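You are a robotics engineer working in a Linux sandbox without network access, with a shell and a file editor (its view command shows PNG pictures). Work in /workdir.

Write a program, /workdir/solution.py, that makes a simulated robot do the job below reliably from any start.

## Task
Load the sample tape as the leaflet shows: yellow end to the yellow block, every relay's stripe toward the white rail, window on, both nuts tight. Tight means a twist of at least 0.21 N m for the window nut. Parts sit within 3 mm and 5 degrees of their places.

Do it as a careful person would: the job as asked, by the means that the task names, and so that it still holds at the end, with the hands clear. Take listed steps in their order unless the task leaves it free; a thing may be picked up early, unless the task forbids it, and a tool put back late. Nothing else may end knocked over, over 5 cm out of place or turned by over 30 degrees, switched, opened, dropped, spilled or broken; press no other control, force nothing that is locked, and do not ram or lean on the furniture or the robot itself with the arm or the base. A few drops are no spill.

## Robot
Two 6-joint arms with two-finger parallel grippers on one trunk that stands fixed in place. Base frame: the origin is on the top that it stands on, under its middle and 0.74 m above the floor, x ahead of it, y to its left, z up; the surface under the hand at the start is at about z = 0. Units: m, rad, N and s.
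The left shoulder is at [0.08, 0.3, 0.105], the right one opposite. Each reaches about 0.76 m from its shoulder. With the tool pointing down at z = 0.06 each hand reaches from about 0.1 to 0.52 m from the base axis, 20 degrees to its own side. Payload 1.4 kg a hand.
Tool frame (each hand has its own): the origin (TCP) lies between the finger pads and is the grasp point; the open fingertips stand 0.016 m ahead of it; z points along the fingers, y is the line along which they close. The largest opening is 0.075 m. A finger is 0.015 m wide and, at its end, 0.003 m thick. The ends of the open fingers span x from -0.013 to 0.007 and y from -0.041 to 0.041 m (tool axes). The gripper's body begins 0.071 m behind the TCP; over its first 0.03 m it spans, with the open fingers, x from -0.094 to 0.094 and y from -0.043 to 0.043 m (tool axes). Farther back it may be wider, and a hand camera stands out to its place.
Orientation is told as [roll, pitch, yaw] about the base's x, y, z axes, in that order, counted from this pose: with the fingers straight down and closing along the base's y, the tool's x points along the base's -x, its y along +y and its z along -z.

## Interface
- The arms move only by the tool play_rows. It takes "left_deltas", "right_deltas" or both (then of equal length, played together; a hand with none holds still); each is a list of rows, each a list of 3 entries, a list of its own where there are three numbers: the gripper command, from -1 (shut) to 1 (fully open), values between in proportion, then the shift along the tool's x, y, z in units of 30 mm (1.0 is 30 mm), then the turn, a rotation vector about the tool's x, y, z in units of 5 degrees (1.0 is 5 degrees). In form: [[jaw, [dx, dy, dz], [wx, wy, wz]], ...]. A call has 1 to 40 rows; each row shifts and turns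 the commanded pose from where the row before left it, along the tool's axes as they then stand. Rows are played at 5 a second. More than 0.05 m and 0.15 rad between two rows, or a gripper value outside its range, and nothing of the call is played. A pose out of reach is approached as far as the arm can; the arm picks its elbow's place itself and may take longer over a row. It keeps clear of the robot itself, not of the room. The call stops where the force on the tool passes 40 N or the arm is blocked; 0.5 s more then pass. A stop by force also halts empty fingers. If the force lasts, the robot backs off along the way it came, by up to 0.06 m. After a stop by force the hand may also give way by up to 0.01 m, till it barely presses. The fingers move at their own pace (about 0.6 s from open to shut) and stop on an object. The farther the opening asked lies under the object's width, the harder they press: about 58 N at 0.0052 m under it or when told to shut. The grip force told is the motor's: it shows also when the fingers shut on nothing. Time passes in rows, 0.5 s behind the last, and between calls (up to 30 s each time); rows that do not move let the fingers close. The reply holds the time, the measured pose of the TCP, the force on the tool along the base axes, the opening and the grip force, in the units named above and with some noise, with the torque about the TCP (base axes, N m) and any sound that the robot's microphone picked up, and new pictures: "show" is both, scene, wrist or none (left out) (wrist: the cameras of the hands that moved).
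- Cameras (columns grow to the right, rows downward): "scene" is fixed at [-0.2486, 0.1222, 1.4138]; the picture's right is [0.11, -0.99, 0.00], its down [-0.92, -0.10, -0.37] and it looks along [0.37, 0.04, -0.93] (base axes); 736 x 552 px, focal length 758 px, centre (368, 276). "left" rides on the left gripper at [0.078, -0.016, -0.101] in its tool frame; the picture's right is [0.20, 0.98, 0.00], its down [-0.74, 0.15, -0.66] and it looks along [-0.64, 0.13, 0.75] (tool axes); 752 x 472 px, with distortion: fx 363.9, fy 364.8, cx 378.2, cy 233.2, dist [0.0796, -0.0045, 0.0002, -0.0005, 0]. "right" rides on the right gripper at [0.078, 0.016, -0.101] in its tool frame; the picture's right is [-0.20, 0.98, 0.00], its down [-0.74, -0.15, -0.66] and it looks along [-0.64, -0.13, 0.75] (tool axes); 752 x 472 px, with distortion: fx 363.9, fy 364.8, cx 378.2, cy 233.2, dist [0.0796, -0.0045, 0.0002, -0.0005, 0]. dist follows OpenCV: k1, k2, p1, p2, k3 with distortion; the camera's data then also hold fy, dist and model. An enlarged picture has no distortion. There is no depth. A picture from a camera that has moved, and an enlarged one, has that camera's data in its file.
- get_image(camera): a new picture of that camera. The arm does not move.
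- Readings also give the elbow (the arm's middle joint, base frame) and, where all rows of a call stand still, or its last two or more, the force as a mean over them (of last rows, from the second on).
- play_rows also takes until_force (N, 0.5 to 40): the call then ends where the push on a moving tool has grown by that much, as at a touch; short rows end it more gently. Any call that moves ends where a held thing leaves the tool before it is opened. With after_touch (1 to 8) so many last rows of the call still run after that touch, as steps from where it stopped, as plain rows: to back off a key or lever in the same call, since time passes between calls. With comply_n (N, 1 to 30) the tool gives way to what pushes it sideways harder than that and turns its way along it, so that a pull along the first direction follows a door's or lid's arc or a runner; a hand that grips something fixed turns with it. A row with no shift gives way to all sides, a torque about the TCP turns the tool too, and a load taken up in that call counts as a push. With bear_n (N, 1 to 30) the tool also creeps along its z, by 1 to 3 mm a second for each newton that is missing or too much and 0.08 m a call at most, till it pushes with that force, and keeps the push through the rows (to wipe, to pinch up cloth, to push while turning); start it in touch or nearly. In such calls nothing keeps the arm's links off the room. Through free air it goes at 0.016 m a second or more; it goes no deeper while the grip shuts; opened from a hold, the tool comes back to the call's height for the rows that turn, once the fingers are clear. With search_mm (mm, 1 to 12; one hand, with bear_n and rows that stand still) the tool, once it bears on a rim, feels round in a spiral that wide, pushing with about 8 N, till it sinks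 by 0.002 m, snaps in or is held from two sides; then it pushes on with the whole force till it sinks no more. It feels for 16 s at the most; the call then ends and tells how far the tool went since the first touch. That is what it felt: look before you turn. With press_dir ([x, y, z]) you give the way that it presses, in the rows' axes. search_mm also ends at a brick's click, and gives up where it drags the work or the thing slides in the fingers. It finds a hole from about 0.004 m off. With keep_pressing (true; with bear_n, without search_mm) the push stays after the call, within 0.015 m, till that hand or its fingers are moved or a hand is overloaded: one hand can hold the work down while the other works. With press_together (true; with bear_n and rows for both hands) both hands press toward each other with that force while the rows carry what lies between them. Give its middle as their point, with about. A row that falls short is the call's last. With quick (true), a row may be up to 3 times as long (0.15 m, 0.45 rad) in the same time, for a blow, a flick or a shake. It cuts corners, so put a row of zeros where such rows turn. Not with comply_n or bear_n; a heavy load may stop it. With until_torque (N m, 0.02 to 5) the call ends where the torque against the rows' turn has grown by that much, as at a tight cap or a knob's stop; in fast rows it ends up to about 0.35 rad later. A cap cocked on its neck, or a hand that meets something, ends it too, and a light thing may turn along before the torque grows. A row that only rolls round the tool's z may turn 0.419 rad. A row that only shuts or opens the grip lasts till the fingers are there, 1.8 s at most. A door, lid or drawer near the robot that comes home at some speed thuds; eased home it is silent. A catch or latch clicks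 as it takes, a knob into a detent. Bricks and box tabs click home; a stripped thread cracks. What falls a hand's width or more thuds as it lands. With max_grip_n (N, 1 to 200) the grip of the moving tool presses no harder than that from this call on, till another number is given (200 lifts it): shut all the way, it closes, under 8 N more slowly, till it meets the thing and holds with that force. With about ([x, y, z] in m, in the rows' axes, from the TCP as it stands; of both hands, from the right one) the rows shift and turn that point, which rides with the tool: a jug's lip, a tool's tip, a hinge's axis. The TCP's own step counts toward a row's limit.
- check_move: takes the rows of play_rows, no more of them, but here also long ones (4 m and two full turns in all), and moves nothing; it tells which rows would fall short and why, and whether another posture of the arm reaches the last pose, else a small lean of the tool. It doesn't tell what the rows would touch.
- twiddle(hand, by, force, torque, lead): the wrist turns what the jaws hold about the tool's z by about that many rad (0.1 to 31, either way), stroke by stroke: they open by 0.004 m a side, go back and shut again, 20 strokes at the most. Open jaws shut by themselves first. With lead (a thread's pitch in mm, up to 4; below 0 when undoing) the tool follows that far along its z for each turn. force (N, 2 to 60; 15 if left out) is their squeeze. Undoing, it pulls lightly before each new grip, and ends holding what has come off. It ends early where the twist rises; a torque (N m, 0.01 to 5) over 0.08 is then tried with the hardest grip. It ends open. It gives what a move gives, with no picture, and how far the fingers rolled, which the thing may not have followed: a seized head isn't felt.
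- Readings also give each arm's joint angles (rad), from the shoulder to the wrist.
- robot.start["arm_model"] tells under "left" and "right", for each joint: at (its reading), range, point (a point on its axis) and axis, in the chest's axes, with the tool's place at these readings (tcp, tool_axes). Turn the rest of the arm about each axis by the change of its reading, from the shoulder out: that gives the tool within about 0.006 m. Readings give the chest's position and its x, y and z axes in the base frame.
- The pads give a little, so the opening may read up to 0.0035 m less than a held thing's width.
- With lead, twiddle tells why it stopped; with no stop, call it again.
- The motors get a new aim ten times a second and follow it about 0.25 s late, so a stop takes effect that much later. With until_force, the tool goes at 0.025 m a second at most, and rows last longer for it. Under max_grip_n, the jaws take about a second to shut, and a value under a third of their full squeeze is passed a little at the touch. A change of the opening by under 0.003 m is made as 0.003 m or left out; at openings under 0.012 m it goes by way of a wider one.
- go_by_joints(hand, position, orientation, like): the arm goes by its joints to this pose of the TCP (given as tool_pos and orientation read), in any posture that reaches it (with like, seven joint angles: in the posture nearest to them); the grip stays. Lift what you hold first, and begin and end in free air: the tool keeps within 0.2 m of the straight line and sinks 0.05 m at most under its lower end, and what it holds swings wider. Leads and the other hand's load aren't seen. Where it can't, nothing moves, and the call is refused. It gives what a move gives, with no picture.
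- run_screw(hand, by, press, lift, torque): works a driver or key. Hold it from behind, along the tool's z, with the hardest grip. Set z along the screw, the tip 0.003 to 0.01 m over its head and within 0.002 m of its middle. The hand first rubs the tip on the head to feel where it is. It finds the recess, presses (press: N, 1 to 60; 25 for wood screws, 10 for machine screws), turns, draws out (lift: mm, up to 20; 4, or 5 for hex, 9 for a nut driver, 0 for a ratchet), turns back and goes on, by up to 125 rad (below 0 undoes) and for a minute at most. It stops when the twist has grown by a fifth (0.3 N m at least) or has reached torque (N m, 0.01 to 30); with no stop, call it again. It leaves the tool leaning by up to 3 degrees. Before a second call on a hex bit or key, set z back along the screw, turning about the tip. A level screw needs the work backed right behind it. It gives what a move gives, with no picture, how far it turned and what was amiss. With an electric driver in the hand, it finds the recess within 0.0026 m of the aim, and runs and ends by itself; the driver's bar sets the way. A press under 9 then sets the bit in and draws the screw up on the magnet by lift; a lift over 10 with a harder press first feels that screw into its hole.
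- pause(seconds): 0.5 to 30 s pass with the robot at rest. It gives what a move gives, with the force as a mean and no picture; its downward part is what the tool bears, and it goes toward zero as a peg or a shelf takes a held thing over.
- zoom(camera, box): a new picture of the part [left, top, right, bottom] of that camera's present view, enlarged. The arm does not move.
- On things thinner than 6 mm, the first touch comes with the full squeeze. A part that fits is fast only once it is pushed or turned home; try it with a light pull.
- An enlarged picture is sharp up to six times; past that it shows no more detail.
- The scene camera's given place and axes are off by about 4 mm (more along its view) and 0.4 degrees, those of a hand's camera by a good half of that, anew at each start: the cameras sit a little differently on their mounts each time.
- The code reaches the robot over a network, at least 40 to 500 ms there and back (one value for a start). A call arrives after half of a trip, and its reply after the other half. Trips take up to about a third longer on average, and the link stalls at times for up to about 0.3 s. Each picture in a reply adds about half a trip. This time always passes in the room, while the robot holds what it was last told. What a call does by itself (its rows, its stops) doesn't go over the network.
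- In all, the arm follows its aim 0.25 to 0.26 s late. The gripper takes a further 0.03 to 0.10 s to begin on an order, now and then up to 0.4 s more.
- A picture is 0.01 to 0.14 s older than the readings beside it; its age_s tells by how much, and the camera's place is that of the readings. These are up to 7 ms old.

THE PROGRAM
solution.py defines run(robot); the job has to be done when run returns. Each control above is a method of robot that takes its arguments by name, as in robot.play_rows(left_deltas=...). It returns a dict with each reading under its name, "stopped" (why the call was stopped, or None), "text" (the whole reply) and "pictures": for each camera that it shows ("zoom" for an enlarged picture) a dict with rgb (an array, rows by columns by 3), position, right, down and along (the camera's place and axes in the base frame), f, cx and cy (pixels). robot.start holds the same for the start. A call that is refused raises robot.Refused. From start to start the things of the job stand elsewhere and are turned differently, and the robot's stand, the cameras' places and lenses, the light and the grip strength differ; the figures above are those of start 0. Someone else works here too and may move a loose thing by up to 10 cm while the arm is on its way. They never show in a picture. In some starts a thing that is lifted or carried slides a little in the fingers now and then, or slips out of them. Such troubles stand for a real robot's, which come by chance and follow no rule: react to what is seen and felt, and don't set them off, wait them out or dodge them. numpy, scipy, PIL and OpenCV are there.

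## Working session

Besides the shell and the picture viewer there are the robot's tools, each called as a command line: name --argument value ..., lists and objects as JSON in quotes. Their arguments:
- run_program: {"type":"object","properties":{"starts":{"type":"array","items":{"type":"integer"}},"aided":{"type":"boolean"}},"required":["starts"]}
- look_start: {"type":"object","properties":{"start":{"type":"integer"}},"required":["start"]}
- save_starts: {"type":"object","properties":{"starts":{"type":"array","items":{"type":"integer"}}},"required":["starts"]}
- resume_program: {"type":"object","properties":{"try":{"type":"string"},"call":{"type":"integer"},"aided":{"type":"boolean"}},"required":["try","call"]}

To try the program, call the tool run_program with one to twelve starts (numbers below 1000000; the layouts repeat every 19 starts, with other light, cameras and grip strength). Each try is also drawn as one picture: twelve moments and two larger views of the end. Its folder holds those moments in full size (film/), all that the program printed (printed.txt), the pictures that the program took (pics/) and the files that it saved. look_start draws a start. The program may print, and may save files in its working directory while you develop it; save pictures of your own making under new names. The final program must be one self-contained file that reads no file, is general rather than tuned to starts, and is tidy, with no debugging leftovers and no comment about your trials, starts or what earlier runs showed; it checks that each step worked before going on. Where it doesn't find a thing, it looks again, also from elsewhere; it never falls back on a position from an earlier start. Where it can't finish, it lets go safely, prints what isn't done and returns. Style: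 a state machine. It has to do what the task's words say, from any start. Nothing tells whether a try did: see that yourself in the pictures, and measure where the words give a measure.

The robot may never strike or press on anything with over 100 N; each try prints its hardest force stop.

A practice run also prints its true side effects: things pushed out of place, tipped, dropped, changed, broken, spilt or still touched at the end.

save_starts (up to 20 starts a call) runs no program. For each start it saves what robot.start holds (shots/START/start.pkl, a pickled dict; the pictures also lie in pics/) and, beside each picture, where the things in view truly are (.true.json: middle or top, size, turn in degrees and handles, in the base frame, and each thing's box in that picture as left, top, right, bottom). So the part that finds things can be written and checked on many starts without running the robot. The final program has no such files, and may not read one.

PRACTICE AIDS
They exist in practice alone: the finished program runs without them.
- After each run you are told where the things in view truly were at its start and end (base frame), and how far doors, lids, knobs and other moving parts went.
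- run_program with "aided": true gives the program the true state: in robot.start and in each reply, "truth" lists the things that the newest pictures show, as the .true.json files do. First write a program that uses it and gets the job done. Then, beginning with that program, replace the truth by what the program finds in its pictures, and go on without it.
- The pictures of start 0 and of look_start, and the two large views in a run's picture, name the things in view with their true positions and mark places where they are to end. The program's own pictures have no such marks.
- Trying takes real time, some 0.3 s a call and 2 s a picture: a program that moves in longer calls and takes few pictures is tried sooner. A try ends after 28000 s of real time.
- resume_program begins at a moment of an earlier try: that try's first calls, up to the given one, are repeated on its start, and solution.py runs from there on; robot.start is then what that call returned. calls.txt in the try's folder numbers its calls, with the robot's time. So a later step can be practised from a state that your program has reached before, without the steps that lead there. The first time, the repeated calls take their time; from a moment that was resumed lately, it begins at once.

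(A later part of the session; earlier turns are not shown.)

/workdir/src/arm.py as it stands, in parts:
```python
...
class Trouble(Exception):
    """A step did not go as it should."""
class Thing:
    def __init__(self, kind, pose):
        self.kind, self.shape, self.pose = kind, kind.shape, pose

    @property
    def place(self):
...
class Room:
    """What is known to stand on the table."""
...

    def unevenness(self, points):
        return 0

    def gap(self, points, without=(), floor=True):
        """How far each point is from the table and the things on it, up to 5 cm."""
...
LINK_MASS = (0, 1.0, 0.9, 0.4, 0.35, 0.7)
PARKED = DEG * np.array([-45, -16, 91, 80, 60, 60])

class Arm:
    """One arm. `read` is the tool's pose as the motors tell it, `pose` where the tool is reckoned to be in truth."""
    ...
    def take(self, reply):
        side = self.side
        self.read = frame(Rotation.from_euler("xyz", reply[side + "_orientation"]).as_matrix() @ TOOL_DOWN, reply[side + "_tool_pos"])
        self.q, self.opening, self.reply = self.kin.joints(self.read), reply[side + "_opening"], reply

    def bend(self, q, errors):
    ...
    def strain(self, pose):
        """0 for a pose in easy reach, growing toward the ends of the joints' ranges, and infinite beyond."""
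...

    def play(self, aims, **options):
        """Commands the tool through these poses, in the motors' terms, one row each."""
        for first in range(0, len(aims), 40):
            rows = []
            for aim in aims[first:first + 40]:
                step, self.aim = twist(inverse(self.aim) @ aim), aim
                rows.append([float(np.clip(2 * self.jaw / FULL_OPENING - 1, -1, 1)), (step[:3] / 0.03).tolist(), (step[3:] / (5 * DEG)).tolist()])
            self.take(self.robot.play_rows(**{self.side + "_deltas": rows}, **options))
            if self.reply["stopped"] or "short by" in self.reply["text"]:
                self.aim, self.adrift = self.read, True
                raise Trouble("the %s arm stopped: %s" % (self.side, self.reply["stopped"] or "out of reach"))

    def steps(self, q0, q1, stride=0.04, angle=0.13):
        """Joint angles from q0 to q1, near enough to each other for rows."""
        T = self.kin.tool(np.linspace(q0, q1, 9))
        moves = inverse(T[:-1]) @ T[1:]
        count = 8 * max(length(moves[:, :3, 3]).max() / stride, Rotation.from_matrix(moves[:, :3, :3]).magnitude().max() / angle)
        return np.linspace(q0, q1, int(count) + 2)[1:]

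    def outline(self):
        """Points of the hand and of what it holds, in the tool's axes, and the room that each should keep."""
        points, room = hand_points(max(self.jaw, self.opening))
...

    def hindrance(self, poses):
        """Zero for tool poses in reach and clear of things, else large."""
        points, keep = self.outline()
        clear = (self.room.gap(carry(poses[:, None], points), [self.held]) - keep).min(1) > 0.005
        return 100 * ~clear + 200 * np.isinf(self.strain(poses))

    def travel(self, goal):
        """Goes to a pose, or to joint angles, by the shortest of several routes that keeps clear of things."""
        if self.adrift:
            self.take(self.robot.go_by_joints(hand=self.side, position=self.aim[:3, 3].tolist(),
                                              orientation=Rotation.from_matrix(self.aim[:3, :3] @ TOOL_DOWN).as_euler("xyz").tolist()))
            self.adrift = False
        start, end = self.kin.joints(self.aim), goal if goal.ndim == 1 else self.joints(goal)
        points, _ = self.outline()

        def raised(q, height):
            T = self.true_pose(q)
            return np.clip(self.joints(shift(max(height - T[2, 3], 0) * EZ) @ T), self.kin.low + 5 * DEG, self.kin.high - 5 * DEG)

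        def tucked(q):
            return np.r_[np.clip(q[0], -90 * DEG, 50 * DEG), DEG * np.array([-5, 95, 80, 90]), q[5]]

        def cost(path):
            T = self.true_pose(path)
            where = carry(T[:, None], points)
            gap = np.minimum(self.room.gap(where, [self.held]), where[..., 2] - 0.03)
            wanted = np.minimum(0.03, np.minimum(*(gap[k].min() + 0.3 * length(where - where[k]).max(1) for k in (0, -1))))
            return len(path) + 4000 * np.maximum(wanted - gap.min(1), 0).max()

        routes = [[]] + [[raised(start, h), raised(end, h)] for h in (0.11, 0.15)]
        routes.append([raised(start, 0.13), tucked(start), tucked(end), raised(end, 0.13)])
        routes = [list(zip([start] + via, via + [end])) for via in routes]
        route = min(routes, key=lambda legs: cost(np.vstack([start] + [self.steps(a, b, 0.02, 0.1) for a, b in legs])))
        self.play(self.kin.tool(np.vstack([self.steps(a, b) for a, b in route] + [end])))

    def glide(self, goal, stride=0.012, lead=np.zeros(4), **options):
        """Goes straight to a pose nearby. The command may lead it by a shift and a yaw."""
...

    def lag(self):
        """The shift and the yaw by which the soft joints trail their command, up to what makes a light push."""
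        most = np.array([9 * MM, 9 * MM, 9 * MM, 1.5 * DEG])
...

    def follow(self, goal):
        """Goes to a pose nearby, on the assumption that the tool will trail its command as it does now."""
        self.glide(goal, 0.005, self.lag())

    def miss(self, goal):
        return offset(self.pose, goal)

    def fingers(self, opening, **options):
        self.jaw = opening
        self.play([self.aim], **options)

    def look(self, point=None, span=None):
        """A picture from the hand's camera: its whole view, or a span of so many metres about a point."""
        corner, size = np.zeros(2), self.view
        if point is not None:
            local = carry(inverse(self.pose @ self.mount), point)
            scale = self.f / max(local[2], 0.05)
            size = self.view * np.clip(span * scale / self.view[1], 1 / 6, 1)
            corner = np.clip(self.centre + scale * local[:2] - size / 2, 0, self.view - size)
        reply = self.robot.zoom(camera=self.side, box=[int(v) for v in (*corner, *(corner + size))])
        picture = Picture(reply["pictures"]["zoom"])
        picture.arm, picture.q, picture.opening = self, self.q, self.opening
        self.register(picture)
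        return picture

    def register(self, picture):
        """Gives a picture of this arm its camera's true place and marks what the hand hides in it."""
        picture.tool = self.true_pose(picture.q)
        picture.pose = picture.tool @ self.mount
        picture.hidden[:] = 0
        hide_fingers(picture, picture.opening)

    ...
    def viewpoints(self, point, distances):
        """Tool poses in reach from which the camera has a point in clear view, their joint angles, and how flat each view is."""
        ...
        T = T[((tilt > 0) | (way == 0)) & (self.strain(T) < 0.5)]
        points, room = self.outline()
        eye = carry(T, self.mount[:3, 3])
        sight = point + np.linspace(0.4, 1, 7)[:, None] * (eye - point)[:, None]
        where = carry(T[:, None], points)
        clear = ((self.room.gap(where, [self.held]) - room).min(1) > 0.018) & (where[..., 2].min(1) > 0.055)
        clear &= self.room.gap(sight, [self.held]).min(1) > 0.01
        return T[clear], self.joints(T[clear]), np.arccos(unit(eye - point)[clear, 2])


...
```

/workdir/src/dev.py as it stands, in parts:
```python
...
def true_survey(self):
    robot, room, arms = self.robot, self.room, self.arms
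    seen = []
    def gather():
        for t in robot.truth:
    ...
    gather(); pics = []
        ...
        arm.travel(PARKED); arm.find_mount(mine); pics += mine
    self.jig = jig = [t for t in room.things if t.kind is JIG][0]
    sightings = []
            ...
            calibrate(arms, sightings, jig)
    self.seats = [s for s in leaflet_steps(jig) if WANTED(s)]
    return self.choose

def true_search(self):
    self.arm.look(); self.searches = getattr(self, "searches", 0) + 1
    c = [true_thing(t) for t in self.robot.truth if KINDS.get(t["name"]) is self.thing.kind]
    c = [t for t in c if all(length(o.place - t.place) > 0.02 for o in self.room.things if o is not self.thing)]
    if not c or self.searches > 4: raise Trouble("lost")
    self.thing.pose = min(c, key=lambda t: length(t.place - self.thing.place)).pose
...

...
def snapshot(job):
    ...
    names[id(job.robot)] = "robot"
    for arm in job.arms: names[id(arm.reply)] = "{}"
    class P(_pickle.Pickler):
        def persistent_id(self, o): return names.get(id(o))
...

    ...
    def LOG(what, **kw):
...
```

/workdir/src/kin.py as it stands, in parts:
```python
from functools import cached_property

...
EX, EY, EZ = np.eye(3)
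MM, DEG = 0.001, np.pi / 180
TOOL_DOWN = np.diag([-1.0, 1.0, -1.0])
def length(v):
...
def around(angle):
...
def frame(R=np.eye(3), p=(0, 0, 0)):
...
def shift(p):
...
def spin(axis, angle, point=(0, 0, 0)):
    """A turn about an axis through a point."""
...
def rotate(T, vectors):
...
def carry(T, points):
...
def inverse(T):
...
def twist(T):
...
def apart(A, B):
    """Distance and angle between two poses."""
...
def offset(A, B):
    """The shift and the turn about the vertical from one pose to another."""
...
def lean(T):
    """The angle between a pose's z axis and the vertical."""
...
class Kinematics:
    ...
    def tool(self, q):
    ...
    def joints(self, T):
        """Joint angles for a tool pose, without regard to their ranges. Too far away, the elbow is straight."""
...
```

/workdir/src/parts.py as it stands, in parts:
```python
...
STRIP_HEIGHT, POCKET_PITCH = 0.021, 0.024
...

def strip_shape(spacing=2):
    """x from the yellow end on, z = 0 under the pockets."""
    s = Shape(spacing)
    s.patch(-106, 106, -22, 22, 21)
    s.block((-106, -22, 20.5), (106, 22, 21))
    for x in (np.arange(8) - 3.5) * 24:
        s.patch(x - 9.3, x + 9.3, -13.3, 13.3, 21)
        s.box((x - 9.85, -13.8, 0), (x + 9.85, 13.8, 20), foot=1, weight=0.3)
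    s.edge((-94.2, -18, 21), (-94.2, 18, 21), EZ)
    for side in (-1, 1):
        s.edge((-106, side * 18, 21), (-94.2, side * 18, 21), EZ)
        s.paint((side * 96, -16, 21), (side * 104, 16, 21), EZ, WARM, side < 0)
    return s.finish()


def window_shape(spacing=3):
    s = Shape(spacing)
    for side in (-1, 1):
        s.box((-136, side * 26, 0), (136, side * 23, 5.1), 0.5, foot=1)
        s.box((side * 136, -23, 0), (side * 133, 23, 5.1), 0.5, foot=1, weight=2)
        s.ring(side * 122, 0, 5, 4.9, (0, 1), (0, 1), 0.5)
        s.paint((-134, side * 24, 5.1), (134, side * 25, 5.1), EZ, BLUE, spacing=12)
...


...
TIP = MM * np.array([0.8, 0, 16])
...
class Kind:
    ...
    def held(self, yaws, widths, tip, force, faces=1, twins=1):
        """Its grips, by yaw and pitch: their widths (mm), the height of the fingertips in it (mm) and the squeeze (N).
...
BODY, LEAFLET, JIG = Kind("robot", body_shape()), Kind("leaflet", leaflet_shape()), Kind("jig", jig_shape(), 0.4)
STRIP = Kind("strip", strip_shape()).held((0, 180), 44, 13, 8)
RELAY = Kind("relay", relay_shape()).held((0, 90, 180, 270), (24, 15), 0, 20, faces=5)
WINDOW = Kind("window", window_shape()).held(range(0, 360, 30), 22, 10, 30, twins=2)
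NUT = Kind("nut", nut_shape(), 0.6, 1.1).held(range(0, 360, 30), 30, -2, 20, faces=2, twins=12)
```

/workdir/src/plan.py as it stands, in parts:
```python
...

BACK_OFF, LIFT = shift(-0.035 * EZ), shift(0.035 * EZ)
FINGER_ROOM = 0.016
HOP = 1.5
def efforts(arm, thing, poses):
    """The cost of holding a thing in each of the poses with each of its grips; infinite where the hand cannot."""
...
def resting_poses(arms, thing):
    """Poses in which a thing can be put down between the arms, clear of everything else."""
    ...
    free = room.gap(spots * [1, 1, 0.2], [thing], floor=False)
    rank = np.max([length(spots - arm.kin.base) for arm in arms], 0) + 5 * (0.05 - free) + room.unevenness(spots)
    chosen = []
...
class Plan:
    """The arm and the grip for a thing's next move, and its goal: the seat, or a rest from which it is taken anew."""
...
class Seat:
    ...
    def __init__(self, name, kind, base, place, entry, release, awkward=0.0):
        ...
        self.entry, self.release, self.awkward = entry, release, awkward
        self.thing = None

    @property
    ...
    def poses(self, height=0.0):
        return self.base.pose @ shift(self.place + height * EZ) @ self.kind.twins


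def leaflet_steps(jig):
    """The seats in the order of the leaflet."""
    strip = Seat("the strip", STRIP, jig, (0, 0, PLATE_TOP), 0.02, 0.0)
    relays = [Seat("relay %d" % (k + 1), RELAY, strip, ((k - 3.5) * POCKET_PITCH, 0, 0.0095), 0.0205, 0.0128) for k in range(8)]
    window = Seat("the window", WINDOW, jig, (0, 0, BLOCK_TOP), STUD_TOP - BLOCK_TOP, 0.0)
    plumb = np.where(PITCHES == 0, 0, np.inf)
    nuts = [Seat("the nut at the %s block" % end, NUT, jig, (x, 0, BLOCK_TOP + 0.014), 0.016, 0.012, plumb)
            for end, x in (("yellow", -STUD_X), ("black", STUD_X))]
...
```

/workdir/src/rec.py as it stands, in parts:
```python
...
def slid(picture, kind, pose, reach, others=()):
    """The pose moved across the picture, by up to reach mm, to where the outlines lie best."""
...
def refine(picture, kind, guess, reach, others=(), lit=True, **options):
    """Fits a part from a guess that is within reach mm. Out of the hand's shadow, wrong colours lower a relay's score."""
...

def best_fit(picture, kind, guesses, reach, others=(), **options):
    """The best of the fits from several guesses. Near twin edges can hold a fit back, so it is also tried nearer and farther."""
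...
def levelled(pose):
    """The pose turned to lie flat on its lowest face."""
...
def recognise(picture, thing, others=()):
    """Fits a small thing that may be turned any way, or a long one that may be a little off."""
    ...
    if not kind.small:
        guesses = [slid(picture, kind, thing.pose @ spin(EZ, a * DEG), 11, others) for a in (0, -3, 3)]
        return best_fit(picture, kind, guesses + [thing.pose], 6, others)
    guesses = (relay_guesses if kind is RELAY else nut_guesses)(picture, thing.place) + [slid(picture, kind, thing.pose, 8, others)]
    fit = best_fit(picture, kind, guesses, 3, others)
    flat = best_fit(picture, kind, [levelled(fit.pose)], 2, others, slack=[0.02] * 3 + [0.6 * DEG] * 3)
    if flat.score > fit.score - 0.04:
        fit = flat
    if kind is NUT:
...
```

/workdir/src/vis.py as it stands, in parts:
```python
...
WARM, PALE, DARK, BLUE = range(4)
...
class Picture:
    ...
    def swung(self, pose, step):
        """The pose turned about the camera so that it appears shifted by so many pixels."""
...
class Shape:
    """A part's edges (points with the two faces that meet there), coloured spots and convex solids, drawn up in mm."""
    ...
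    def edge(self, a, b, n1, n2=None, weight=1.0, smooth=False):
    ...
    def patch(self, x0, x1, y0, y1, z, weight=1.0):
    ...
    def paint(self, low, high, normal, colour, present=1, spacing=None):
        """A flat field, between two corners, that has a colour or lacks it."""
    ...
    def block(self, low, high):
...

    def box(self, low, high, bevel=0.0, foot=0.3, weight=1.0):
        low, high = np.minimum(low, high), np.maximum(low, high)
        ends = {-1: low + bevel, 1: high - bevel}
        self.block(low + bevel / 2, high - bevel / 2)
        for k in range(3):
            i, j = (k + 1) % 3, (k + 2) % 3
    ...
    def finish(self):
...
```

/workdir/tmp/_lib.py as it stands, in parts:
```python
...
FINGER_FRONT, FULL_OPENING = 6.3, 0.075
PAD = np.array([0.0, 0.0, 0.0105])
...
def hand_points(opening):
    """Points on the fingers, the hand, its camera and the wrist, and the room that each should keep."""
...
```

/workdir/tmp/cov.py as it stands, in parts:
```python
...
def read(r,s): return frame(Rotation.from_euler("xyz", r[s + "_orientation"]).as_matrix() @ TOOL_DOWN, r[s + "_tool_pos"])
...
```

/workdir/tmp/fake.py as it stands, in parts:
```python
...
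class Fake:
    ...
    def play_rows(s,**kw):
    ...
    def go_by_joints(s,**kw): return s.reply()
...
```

```bash
cd /workdir && python - <<'E'
s=open('src/parts.py').read()
a=s.index("def strip_shape"); b=s.index("def window_shape")
s=s[:a]+'''def strip_shape(spacing=2):
    """x from the yellow end on, z = 0 under the pockets."""
    s = Shape(spacing)
    s.patch(-106, 106, -22, 22, 21)
    for x in (np.arange(8) - 3.5) * 24:
        s.patch(x - 9.3, x + 9.3, -13.3, 13.3, 21)
        s.box((x - 9.85, -13.8, 0), (x + 9.85, 13.8, 20), foot=1, weight=0.3, solid=False)
        if x < 84:
            s.block((x + 9.3, -13.8, 0), (x + 14.7, 13.8, 21))
    s.edge((-94.2, -18, 21), (-94.2, 18, 21), EZ)
    for side in (-1, 1):
        s.block((-106, side * 13.3, 20.5), (106, side * 22, 21))
        s.block((-93.8, side * 13.3, 0), (93.8, side * 13.8, 21))
        s.block((side * 93.3, -13.3, 20.5), (side * 106, 13.3, 21))
        s.block((side * 93.3, -13.3, 0), (side * 93.8, 13.3, 21))
        s.edge((-106, side * 18, 21), (-94.2, side * 18, 21), EZ)
        s.paint((side * 96, -16, 21), (side * 104, 16, 21), EZ, WARM, side < 0)
    return s.finish()


'''+s[b:]
s=s.replace('''.held((0, 90, 180, 270), (24, 15), 0, 20, faces=5)''','''.held((0, 90, 180, 270), (24, 15), 1, 200, faces=5)''')
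s=s.replace(".held((0, 180), 44, 13, 8)",".held((0, 180), 44, 13, 200)")
s=s.replace("22, 10, 30, twins=2)","22, 11, 200, twins=2)").replace("30, -2, 20, faces=2, twins=12)","30, -1, 200, faces=2, twins=12)")
open('src/parts.py','w').write(s)
s=open('src/vis.py').read()
s=s.replace("def box(self, low, high, bevel=0.0, foot=0.3, weight=1.0):","def box(self, low, high, bevel=0.0, foot=0.3, weight=1.0, solid=True):")
s=s.replace("        self.block(low + bevel / 2, high - bevel / 2)\n","        if solid:\n            self.block(low + bevel / 2, high - bevel / 2)\n")
open('src/vis.py','w').write(s)

s=open('src/arm.py').read()
s=s.replace('''    def unevenness(self, points):
        return 0

''','')
s=s.replace('''        self.q, self.opening, self.reply = self.kin.joints(self.read), reply[side + "_opening"], reply
''','''        self.q, self.opening = self.kin.joints(self.read), reply[side + "_opening"]
        self.push, self.twist = reply[side + "_contact_force"][2], reply[side + "_wrist_torque"][2]
''')
a=s.index("    def play(self, aims"); b=s.index("    def steps(self")
s=s[:a]+'''    def play(self, aims, **options):
        """Commands the tool through these poses, in the motors' terms, one row each. False if a rise of torque ends that."""
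        for first in range(0, len(aims), 40):
            rows = []
            for aim in aims[first:first + 40]:
                step, self.aim = twist(inverse(self.aim) @ aim), aim
                rows.append([float(np.clip(2 * self.jaw / FULL_OPENING - 1, -1, 1)), (step[:3] / 0.03).tolist(), (step[3:] / (5 * DEG)).tolist()])
            try:
                reply = self.robot.play_rows(**{self.side + "_deltas": rows}, **options)
            except self.robot.Refused as refusal:
                reply = {"stopped": str(refusal)}
            else:
                self.take(reply)
            if reply["stopped"] or "short by" in reply["text"]:
                self.aim, self.adrift = self.read, True
                if "until_torque" in options and "torque" in str(reply["stopped"]):
                    return False
                raise Trouble("%s arm: %s" % (self.side, reply["stopped"] or "out of reach"))
        return True

'''+s[b:]
a=s.index("    def hindrance(self"); b=s.index("        start, end = self.kin.joints(self.aim), goal if")
s=s[:a]+'''    def spare(self, poses, *without):
        """How much room the hand and what it holds have to spare in each of these poses."""
        points, keep = self.outline()
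        return (self.room.gap(carry(poses[:, None], points), [self.held, *without]) - keep).min(1)

    def travel(self, goal):
        """Goes to a pose, or to joint angles, by the shortest of several routes that keeps clear of things."""
        if self.adrift:
            with suppress(self.robot.Refused):
                angles = Rotation.from_matrix(self.aim[:3, :3] @ TOOL_DOWN).as_euler("xyz")
                self.take(self.robot.go_by_joints(hand=self.side, position=self.aim[:3, 3].tolist(), orientation=angles.tolist()))
                self.adrift = False
'''+s[b:]
a=s.index("    def lag(self)"); b=s.index("    def fingers(self")
s=s[:a]+'''    def follow(self, goal):
        """Goes to a pose nearby, on the assumption that the soft joints will trail their command as they do now."""
        self.glide(goal, 0.005, np.clip(offset(self.read, self.aim), -MOST_LEAD, MOST_LEAD))

    def miss(self, goal):
        return offset(self.pose, goal)

    def sink(self, goal, most, size=None):
        """Lowers the tool to a pose in short steps that also mend its place; False if it bears on something with the most
        force allowed. Joints that keep their direction keep their lag, so it never goes up. Given the size of what it holds,
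        it takes its time to have the ends of that within a millimetre."""
        for _ in range(10):
            miss = self.miss(goal)
            height, aside = -miss[2], size and length(miss[:2]) + abs(miss[3]) * size / 2 > MM
            LOG("step", off=np.r_[miss[:3], 0, 0, miss[3]], push=self.push)
            if self.push > most or height < (-MM if aside else MM):
                break
            stride = 0.5 * MM if aside and height < 2 * MM else min(max(2 * MM, height / 2), height)
            self.follow(shift((height - stride) * EZ) @ goal)
        return self.push <= most

    def rub(self, radius):
        """Circles the command, so that a thing that bears on a rim slides over its place and drops in."""
        self.play([*(shift(radius * around(np.arange(13) * np.pi / 6)) @ self.aim), self.aim])

    def rise(self):
        """Lifts the tool, or draws it back where it cannot go straight up."""
        ways = np.array([LIFT @ self.pose, self.pose @ BACK_OFF])
        self.glide(ways[np.argmax(np.isfinite(self.strain(ways)))])

'''+s[b:]
s=s.replace('''        points, room = self.outline()
        eye = carry(T, self.mount[:3, 3])
        sight = point + np.linspace(0.4, 1, 7)[:, None] * (eye - point)[:, None]
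        where = carry(T[:, None], points)
        clear = ((self.room.gap(where, [self.held]) - room).min(1) > 0.018) & (where[..., 2].min(1) > 0.055)
''','''        eye = carry(T, self.mount[:3, 3])
        sight = point + np.linspace(0.4, 1, 7)[:, None] * (eye - point)[:, None]
        clear = (self.spare(T) > 0.018) & (carry(T[:, None], self.outline()[0])[..., 2].min(1) > 0.07)
''')
s=s.replace('''PARKED = DEG''','''MOST_LEAD = np.array([9 * MM, 9 * MM, 9 * MM, 1.5 * DEG])
BACK_OFF, LIFT = shift(-0.035 * EZ), shift(0.035 * EZ)
PARKED = DEG''')
open('src/arm.py','w').write(s)
s=open('src/kin.py').read()
s=s.replace("from functools import cached_property","from contextlib import suppress\nfrom functools import cached_property")
open('src/kin.py','w').write(s)
s=open('src/plan.py').read()
s=s.replace("BACK_OFF, LIFT = shift(-0.035 * EZ), shift(0.035 * EZ)\n","").replace(" + room.unevenness(spots)","")
s=s.replace("        self.thing = None\n","        self.thing, self.done = None, False\n")
s=s.replace("0.016, 0.012, plumb)","0.016, 0.008, plumb)")
open('src/plan.py','w').write(s)
s=open('src/rec.py').read()
s=s.replace('''def best_fit(picture, kind, guesses, reach, others=(), **options):''','''def best_fit(picture, kind, guesses, reach, others=(), **options):''')
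s=s.replace('''        guesses = [slid(picture, kind, thing.pose @ spin(EZ, a * DEG), 11, others) for a in (0, -3, 3)]
        return best_fit(picture, kind, guesses + [thing.pose], 6, others)
    guesses = (relay_guesses if kind is RELAY else nut_guesses)(picture, thing.place) + [slid(picture, kind, thing.pose, 8, others)]
    fit = best_fit(picture, kind, guesses, 3, others)
''','''        guesses = [slid(picture, kind, thing.pose @ spin(EZ, a * DEG), 11, others) for a in (0, -3, 3)]
        fit = best_fit(picture, kind, guesses + [thing.pose], 6, others)
        return best_fit(picture, kind, fit.pose @ shift(np.outer((0, -POCKET_PITCH, POCKET_PITCH), EX)), 3, others)
    guesses = (relay_guesses if kind is RELAY else nut_guesses)(picture, thing.place)
    guesses = [guess for guess in guesses if all(length(guess[:3, 3] - other.place) > 0.014 for other in others if other.kind is kind)]
    fit = best_fit(picture, kind, guesses + [slid(picture, kind, thing.pose, 8, others)], 3, others)
''')
open('src/rec.py','w').write(s)
E
cat > src/job.py <<'E'


# ---------------------------------------------------------------- the job

PATIENCE = 80                      # states that one step of the leaflet may take
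TOUCH = 3.0                        # N
SNUG, TIGHT, ENOUGH = 0.2, 0.45, 0.3   # N m as read at the wrist, whose friction adds up to 0.09 to the nut's twist


class Job:
    """The state machine: each state is a method that returns the next one."""

    def __init__(self, robot):
        self.robot, self.room = robot, Room()
        self.arms = [Arm(robot, side, self.room) for side in ("left", "right")]
        self.jig = Thing(JIG, np.eye(4))
        self.seats = leaflet_steps(self.jig)
        self.arm = self.seat = self.thing = self.plan = None
        self.patience, self.mishaps, self.spoiled, self.eyes = PATIENCE, 0, [], []

    def run(self, state):
        while state and self.patience:
            self.patience -= 1
            LOG("state", name=state.__name__)
            try:
                state = state()
            except Trouble as trouble:
                LOG("trouble", text=str(trouble))
                print("Trying again after this:", trouble)
                state = self.recover
        self.retire()

    # ---- helpers

    def use(self, arm):
        """One arm works at a time while the other is parked."""
        if self.arm not in (None, arm):
            self.arm.travel(PARKED)
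        self.arm = arm

    def loose(self, kind):
        seated = [seat.thing for seat in self.seats]
        return [thing for thing in self.room.things if thing.kind is kind and thing not in seated]

    def beside(self, thing):
        """The things near a thing that may hide parts of it."""
        return [other for other in self.room.things[1:] if other is not thing
                and length(other.place - thing.place) < (other.kind.size + thing.kind.size) / 2 + 0.04]

    def view(self, place, distances):
        """Brings an empty hand's camera to a clear view of a place, from another side than lately."""
        for arm in sorted(self.arms, key=lambda arm: length(place - arm.kin.base) - 0.1 * (arm is self.arm)):
            arm.jaw = FULL_OPENING
            T, q, flat = arm.viewpoints(place, distances)
            if len(q):
                eyes = carry(T, arm.mount[:3, 3])
                cost = 2 * np.abs(flat - 27 * DEG) + 0.4 * np.abs(q - arm.q).max(1) + 4 * length(eyes - place)
                best = np.argmin(cost + sum(np.exp(-length(eyes - eye) / 0.06) for eye in self.eyes[-4:]))
                self.eyes.append(eyes[best])
                self.use(arm)
                return arm.travel(q[best])
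        raise Trouble("there is no clear view of %s" % place.round(2))

    def view_thing(self):
        self.view(self.thing.place, (0.19, 0.23, 0.28) if self.thing.kind.small else (0.26, 0.33))

    def close_up(self):
        if self.arm.held:
            self.thing.pose = self.arm.pose @ self.arm.in_hand
        return self.arm.look(self.thing.place, 0.09 if self.thing.kind.small else 0.3)

    def feel(self, picture):
        """Finds how the held thing sits in the fingers, where it may have slid or swung."""
        arm, thing = self.arm, self.thing
        options = dict(others=self.beside(thing), lit=False, slack=(3 * MM, MM, 3 * MM, DEG, 3 * DEG, DEG), axes=arm.in_hand[:3, :3])
        guesses = picture.tool @ spin(EY, DEG * np.array([0, -5, 5, -11, 11, -18, 18]), PAD) @ arm.in_hand
        fit = refine(picture, thing.kind, guesses[0], 1.5, **options)
        if fit.score < 0.88 * thing.score:
            fit = best_fit(picture, thing.kind, [fit.pose] + [slid(picture, thing.kind, guess, 8) for guess in guesses], 3, **options)
        LOG("fit", kind=thing.kind.name, pose=fit.pose, score=fit.score, step="held", off=twist(inverse(picture.tool) @ fit.pose @ self.plan.grip), others=[(o.kind.name, o.pose) for o in self.beside(thing)])
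        if fit.score < thing.kind.belief - 0.1:
            raise Trouble("the %s is not seen in the fingers" % thing.kind.name)
        thing.pose, thing.score, arm.in_hand = fit.pose, fit.score, inverse(picture.tool) @ fit.pose

    def let_go(self):
        arm = self.arm
        self.thing.pose = arm.pose @ arm.in_hand
        arm.fingers(arm.opening + 0.012)
        arm.held = None
        arm.rise()

    def place_jig(self, pose):
        """Moves the jig, and what is seated in it, to where it was seen."""
        for seat in self.seats:
            if seat.thing:
                seat.thing.pose = pose @ inverse(self.jig.pose) @ seat.thing.pose
        self.jig.pose = pose

    def find_jig(self):
        """Finds the jig, and the strip if a relay is to go into it, in the camera's whole view."""
        picture, flat, others = self.arm.look(), levelled(self.jig.pose), self.beside(self.jig)
        guesses = [flat] + [slid(picture, JIG, flat @ spin(EZ, a * DEG), 11, others) for a in (0, -2, 2)]
        fit = best_fit(picture, JIG, guesses, 4, others, slack=[5 * MM] * 3 + [0.3 * DEG, 0.3 * DEG, 2 * DEG])
        LOG("fit", kind="jig", pose=fit.pose, score=fit.score, step="wide", others=[(o.kind.name, o.pose) for o in others])
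        if fit.score < JIG.belief:
            raise Trouble("the jig is not where it was")
        self.place_jig(fit.pose)
        self.find_pockets(picture, MM)

    def find_pockets(self, picture, play):
        """Finds where the strip lies within the play that the jig gives it."""
        if self.thing.kind is RELAY:
            strip = self.seat.base
            slack = (play, play, 0.1 * MM, 0.05 * DEG, 0.05 * DEG, play / 0.15)
            fit = refine(picture, STRIP, strip.pose, 2 * play / MM, [self.thing], slack=slack)
            LOG("fit", kind="strip", pose=fit.pose, score=fit.score, step="pockets", off=twist(inverse(self.jig.pose) @ fit.pose), others=[("relay", self.thing.pose)])
            if fit.score > 0.3:
                strip.thing.pose = fit.pose

    def over(self, height):
        """The tool's pose that has the held thing so high over its seat."""
        return self.seat.poses(height)[self.plan.twin] @ inverse(self.arm.in_hand)

    def sight(self, anchor):
        """Finds the held thing and its seat in one picture; returns how high over its place the thing's foot is at most."""
        picture = self.close_up()
        self.feel(picture)
        fit = refine(picture, JIG, anchor, 2, self.beside(self.jig), slack=(0.7 * MM, 0.7 * MM, 0.2 * MM, 0.06 * DEG, 0.06 * DEG, 0.2 * DEG))
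        LOG("fit", kind="jig", pose=fit.pose, score=fit.score, step="site", off=twist(inverse(anchor) @ fit.pose), others=[(o.kind.name, o.pose) for o in self.beside(self.jig)])
        self.place_jig(fit.pose)
        self.find_pockets(picture, 0.5 * MM)
        LOG("miss", off=twist(inverse(self.seat.poses()[self.plan.twin]) @ self.thing.pose))
        return self.seat.misfit(self.thing.pose)[1]

    # ---- states: fetching a part

    def choose(self):
        """Takes up the leaflet's next step, with the part that is nearest to the jig."""
        seat = next((seat for seat in self.seats if not seat.done), None)
        if seat is not self.seat:
            self.seat, self.patience, self.mishaps = seat, PATIENCE, 0
        if not seat:
            return None
        self.plan, self.spoiled = None, []
        self.thing = seat.thing or min(self.loose(seat.kind), key=lambda thing: length(thing.place - self.jig.place), default=None)
        return self.check if seat.thing else self.inspect if self.thing else self.survey

    def inspect(self):
        thing = self.thing
        self.view_thing()
        fit = recognise(self.close_up(), thing, self.beside(thing))
        LOG("fit", kind=thing.kind.name, pose=fit.pose, score=fit.score, step="inspect", others=[(o.kind.name, o.pose) for o in self.beside(thing)])
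        if fit.score < thing.kind.belief:
            return self.search
        thing.pose = fit.pose
        return self.approach

    def approach(self):
        """Plans a grip, brings the hand before the thing and makes sure that it is still there."""
        thing = self.thing
        self.plan = plan = Plan(self.arms, thing, self.seat, self.spoiled)
        LOG("plan", side=plan.arm.side, choice=plan.choice, cost=plan.cost, rest=plan.rest)
        if np.isinf(plan.cost):
            raise Trouble("no hand can take the %s" % thing.kind.name)
        self.use(plan.arm)
        plan.arm.jaw = plan.width + FINGER_ROOM
        plan.arm.travel(thing.pose @ plan.grip @ BACK_OFF)
        fit = recognise(self.close_up(), thing, self.beside(thing))
        LOG("fit", kind=thing.kind.name, pose=fit.pose, score=fit.score, step="approach", others=[(o.kind.name, o.pose) for o in self.beside(thing)])
        if fit.score < thing.kind.belief:
            self.spoiled.append(plan.choice)
            return self.inspect
        pose = min(fit.pose @ thing.kind.twins, key=lambda twin: apart(twin, thing.pose)[1])
        distance, angle = apart(pose, thing.pose)
        thing.pose = pose
        return self.grasp if distance < 0.012 and angle < 17 * DEG else self.approach

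    def grasp(self):
        arm, thing, kind = self.arm, self.thing, self.thing.kind
        goal = thing.pose @ self.plan.grip
        arm.glide(goal @ shift(-0.018 * EZ))
        most = arm.push + 3 * TOUCH
        for back in (0.009, 0.003, 0, 0, 0):
            arm.follow(goal @ shift(-back * EZ))
            miss = arm.miss(goal)
            LOG("step", off=np.r_[miss[:3], 0, 0, miss[3]], push=arm.push)
            if arm.push > most:
                raise Trouble("the fingers meet something at the %s" % kind.name)
            if not back and length(miss[:2]) < 1.5 * MM and miss[2] > -MM:
                break
        arm.fingers(0.0, max_grip_n=kind.force)
        arm.in_hand = inverse(arm.pose) @ thing.pose
        LOG("closed", opening=arm.opening, width=self.plan.width, off=twist(arm.in_hand @ self.plan.grip))
        if not -0.005 < arm.opening - self.plan.width < 0.003:
            raise Trouble("the %s is not between the fingers" % kind.name)
        arm.held, arm.in_hand[1, 3], thing.score = thing, 0, np.inf
        arm.rise()
        self.feel(self.close_up())
        return self.bring if self.plan.rest is None else self.set_down

    def set_down(self):
        """Puts the thing down on the table, to take it anew."""
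        arm = self.arm
        goal = self.plan.rest @ self.plan.grip
        goal[2, 3] -= self.thing.kind.foot(goal @ arm.in_hand)
        arm.travel(LIFT @ goal)
        arm.glide(shift(0.016 * EZ) @ goal)
        arm.sink(shift(-0.005 * EZ) @ goal, arm.push + TOUCH)
        self.let_go()
        self.thing.pose, self.plan, self.spoiled = levelled(self.thing.pose), None, []
        return self.inspect

    # ---- states: seating a part

    def bring(self):
        """Carries the thing to the jig, and looks at that from beside the seat, where the thing does not hide it."""
        arm, across = self.arm, self.jig.pose[:3, 1]
        above = self.over(max(self.seat.entry + 0.015, 0.07 - self.thing.kind.foot(self.seat.poses()[0])))
        across = across * np.sign(across @ rotate(above, arm.mount[:3, 3]))
        views = shift(np.outer((-0.05, 0.07, -0.03, 0), across)) @ above
        arm.travel(views[np.argmax(np.isfinite(arm.strain(views)) & (arm.spare(views) > 0.005))])
        self.feel(self.close_up())
        self.find_jig()
        return self.insert

    def insert(self):
        """Lowers the thing through the rim of its seat, rubbing it in if it catches there, and on as far as the fingers go."""
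        arm, seat, anchor, size = self.arm, self.seat, self.jig.pose, self.thing.kind.size
        for _ in range(4):
            if np.isinf(arm.strain(self.over(seat.entry))):
                break
            arm.glide(self.over(seat.entry + 0.022))
            arm.glide(self.over(seat.entry + 0.012))
            most = arm.push + TOUCH
            arm.sink(self.over(seat.entry + 0.005), most + TOUCH)
            most = (most + arm.push + TOUCH) / 2
            self.sight(anchor)
            arm.sink(self.over(seat.entry + 0.0015), most, size)
            for radius in (4 * MM, 6 * MM, 8 * MM):
                if arm.sink(self.over(seat.entry - 0.005), most):
                    break
                LOG("rub", radius=radius)
                arm.rub(radius)
            if self.sight(anchor) < seat.entry - 0.002:
                heights = seat.release + np.arange(0, 0.008, 0.0005)
                tips = carry(np.array([self.over(height) for height in heights])[:, None], hand_points(arm.opening)[0])
                arm.sink(self.over(heights[np.argmax(self.room.gap(tips, [self.thing]).min(1) > 0.5 * MM)]), most)
                LOG("miss", off=twist(inverse(self.seat.poses()[self.plan.twin]) @ arm.pose @ arm.in_hand))
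                self.let_go()
                seat.thing, self.thing.pose = self.thing, seat.poses()[self.plan.twin]
                return self.check
        raise Trouble("%s does not go into its place" % seat.name)

    def check(self):
        """Looks whether the thing sits as it should; if not, it counts as loose again."""
        seat, thing = self.seat, self.thing
        high = 0.011 if thing.kind is NUT and not seat.tight else 0.003
        for _ in range(3):
            self.view_thing()
            self.find_jig()
            picture, others = self.close_up(), self.beside(thing)
            guesses = [seat.poses(height)[0] for height in np.arange(0, high, 0.0035)]
            fit = best_fit(picture, thing.kind, guesses, 2.5, others, slack=[3 * MM] * 3 + [DEG, DEG, 3 * DEG])
            aside, height = seat.misfit(fit.pose)
            LOG("fit", kind=thing.kind.name, pose=fit.pose, score=fit.score, step="check", off=twist(inverse(seat.poses()[0]) @ fit.pose), others=[(o.kind.name, o.pose) for o in others])
            if fit.score > thing.kind.belief and aside < 0.0028 and height < high:
                seat.done = thing.kind is not NUT or seat.tight
                return self.choose if seat.done else self.tighten
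        seat.thing, seat.tight = None, False
        raise Trouble("%s does not sit in its place" % seat.name)

    def stroke(self, arm):
        """The tool's poses for the longest clockwise turn that an arm can give the nut."""
        arm.jaw = NUT.widths[0] + FINGER_ROOM
        poses = self.seat.poses(0.002)[0] @ spin(EZ, np.arange(90) * -8 * DEG) @ frame(TOOL_DOWN) @ shift(-TIP[2] * EZ)
        fine = (arm.strain(poses) < 0.5) & (arm.strain(LIFT @ poses) < 0.55) & (arm.spare(poses, self.thing) > 0.003)
        return poses[max(np.split(np.arange(len(poses)), np.flatnonzero(~fine)), key=len)[1:]]

    def tighten(self):
        """Turns the nut down in strokes until the twist rises, then on in small steps to its full twist."""
        arm, stroke = max(((arm, self.stroke(arm)) for arm in self.arms), key=lambda pair: len(pair[1]) + 8 * (pair[0] is self.arm))
        if len(stroke) < 6:
            raise Trouble("no hand can turn %s" % self.seat.name)
        self.use(arm)
        self.plan, aims, wide = None, arm.kin.tool(arm.joints(stroke)), arm.jaw
        arm.travel(LIFT @ stroke[0])
        snug, twists = False, []
        for left in range(500 // len(stroke), -1, -1):
            arm.glide(stroke[0])
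            arm.follow(stroke[0])
            arm.fingers(0.0, max_grip_n=200)
            LOG("stroke", left=left, opening=arm.opening, off=np.r_[arm.miss(stroke[0])[:3], 0, 0, 0], n=len(stroke))
            if abs(arm.opening - NUT.widths[0]) > 0.005:
                raise Trouble("the nut is not between the fingers")
            if snug or not left:
                while len(twists) < 16 and np.mean(twists[-2:] or 0) < TIGHT:
                    arm.play([arm.aim @ spin(EZ, 1.5 * DEG)])
                    twists.append(arm.twist)
                LOG("pull", twists=np.round(twists, 2).tolist())
                self.seat.tight = np.mean(twists[-2:]) > ENOUGH
                snug, twists = False, []
            else:
                snug = not arm.play(aims, until_torque=SNUG)
            arm.fingers(wide)
            if self.seat.tight:
                break
            here = np.argmin(length(arm.joints(stroke) - arm.q))
            arm.play(aims[here::-1][::2], quick=True)
        arm.rise()
        return self.check

    # ---- states: when something is amiss

    def recover(self):
        """Takes the hand out of the way, puts down what it still holds, and has the step taken up again."""
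        arm = self.arm
        self.mishaps += 1
        if arm.held and arm.opening > self.plan.width / 2:
            return self.put_aside
        arm.fingers(min(max(arm.jaw, arm.opening + 0.012), FULL_OPENING))
        if arm.held:
            self.thing.pose = levelled(arm.pose @ arm.in_hand)
            self.thing.pose[2, 3] -= self.thing.kind.foot(self.thing.pose)
        lost, arm.held = arm.held, None
        if arm.pose[2, 3] < 0.11:
            arm.rise()
        if self.plan:
            self.spoiled.append(self.plan.choice)
        if not self.thing or self.mishaps % 3 == 0:
            return self.survey
        return self.check if self.seat.thing else self.search if lost else self.inspect

    def put_aside(self):
        arm, (_, yaw, pitch) = self.arm, self.plan.choice
        if arm.pose[2, 3] < 0.11:
            arm.rise()
        rests = resting_poses(self.arms, self.thing)
        costs = efforts(arm, self.thing, rests)[:, yaw, pitch] + lean(rests)
        if not np.isfinite(costs).any():
            raise Trouble("there is no room to put the %s down" % self.thing.kind.name)
        self.plan.rest = rests[np.argmin(costs)]
        return self.set_down

    def retire(self):
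        """Puts down what is still held, takes the hands clear and tells what is not done."""
        with suppress(Trouble):
            if self.arm.held:
                self.put_aside()()
        with suppress(Trouble):
            self.arm.fingers(FULL_OPENING)
            self.arm.travel(PARKED)
        undone = [seat.name for seat in self.seats if not seat.done]
        print("Not done: " + ", ".join(undone) + "." if undone else "The tape is loaded, the window is on and both nuts are tight.")
E
python - <<'E'
s=open('/workdir/src/plan.py').read()
s=s.replace("self.thing, self.done = None, False","self.thing, self.tight, self.done = None, False, False")
s=s.replace('''        return self.base.pose @ shift(self.place + height * EZ) @ self.kind.twins
''','''        return self.base.pose @ shift(self.place + height * EZ) @ self.kind.twins

    def misfit(self, pose):
        """How far the middle of a part in this pose is beside its place, and how high over that its foot is at most."""
        off = inverse(self.poses()[0]) @ pose
        foot = self.kind.hull * [1, 1, 0] + self.kind.shape.low[2] * EZ
        return length(off[:2, 3]), (carry(off, foot) - foot)[:, 2].max()
''')
open('/workdir/src/plan.py','w').write(s)
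s=open('/workdir/src/arm.py').read()
s=s.replace("        self.kind, self.shape, self.pose = kind, kind.shape, pose\n","        self.kind, self.shape, self.pose, self.score = kind, kind.shape, pose, 0.0\n")
open('/workdir/src/arm.py','w').write(s)
s=open('/workdir/src/dev.py').read()
s=s.replace("    robot, room, arms = self.robot, self.room, self.arms\n    seen = []","    robot, room, arms = self.robot, self.room, self.arms\n    if self.seat: self.patience = 0; return None\n    seen = []")
s=s.replace("self.jig = jig = [t for t in room.things if t.kind is JIG][0]","jig = self.jig; t = [t for t in room.things if t.kind is JIG][0]; jig.pose = t.pose; room.things[room.things.index(t)] = jig")
s=s.replace("self.seats = [s for s in leaflet_steps(jig) if WANTED(s)]","self.seats = [s for s in self.seats if WANTED(s)]")
s=s.replace("    for arm in job.arms: names[id(arm.reply)] = \"{}\"\n","")
s=s.replace("    self.arm.look(); self.searches","    self.view(self.thing.place, (0.3, 0.36)); self.arm.look(); self.searches")
s=s.replace("self.searches > 4","self.searches > 14")
open('/workdir/src/dev.py','w').write(s)
E
cat > src/x2.py <<'E'
Job.survey = true_survey; Job.search = true_search
WANTED = lambda s: True
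E
./build.sh x2.py
```

```text
(no output)
```

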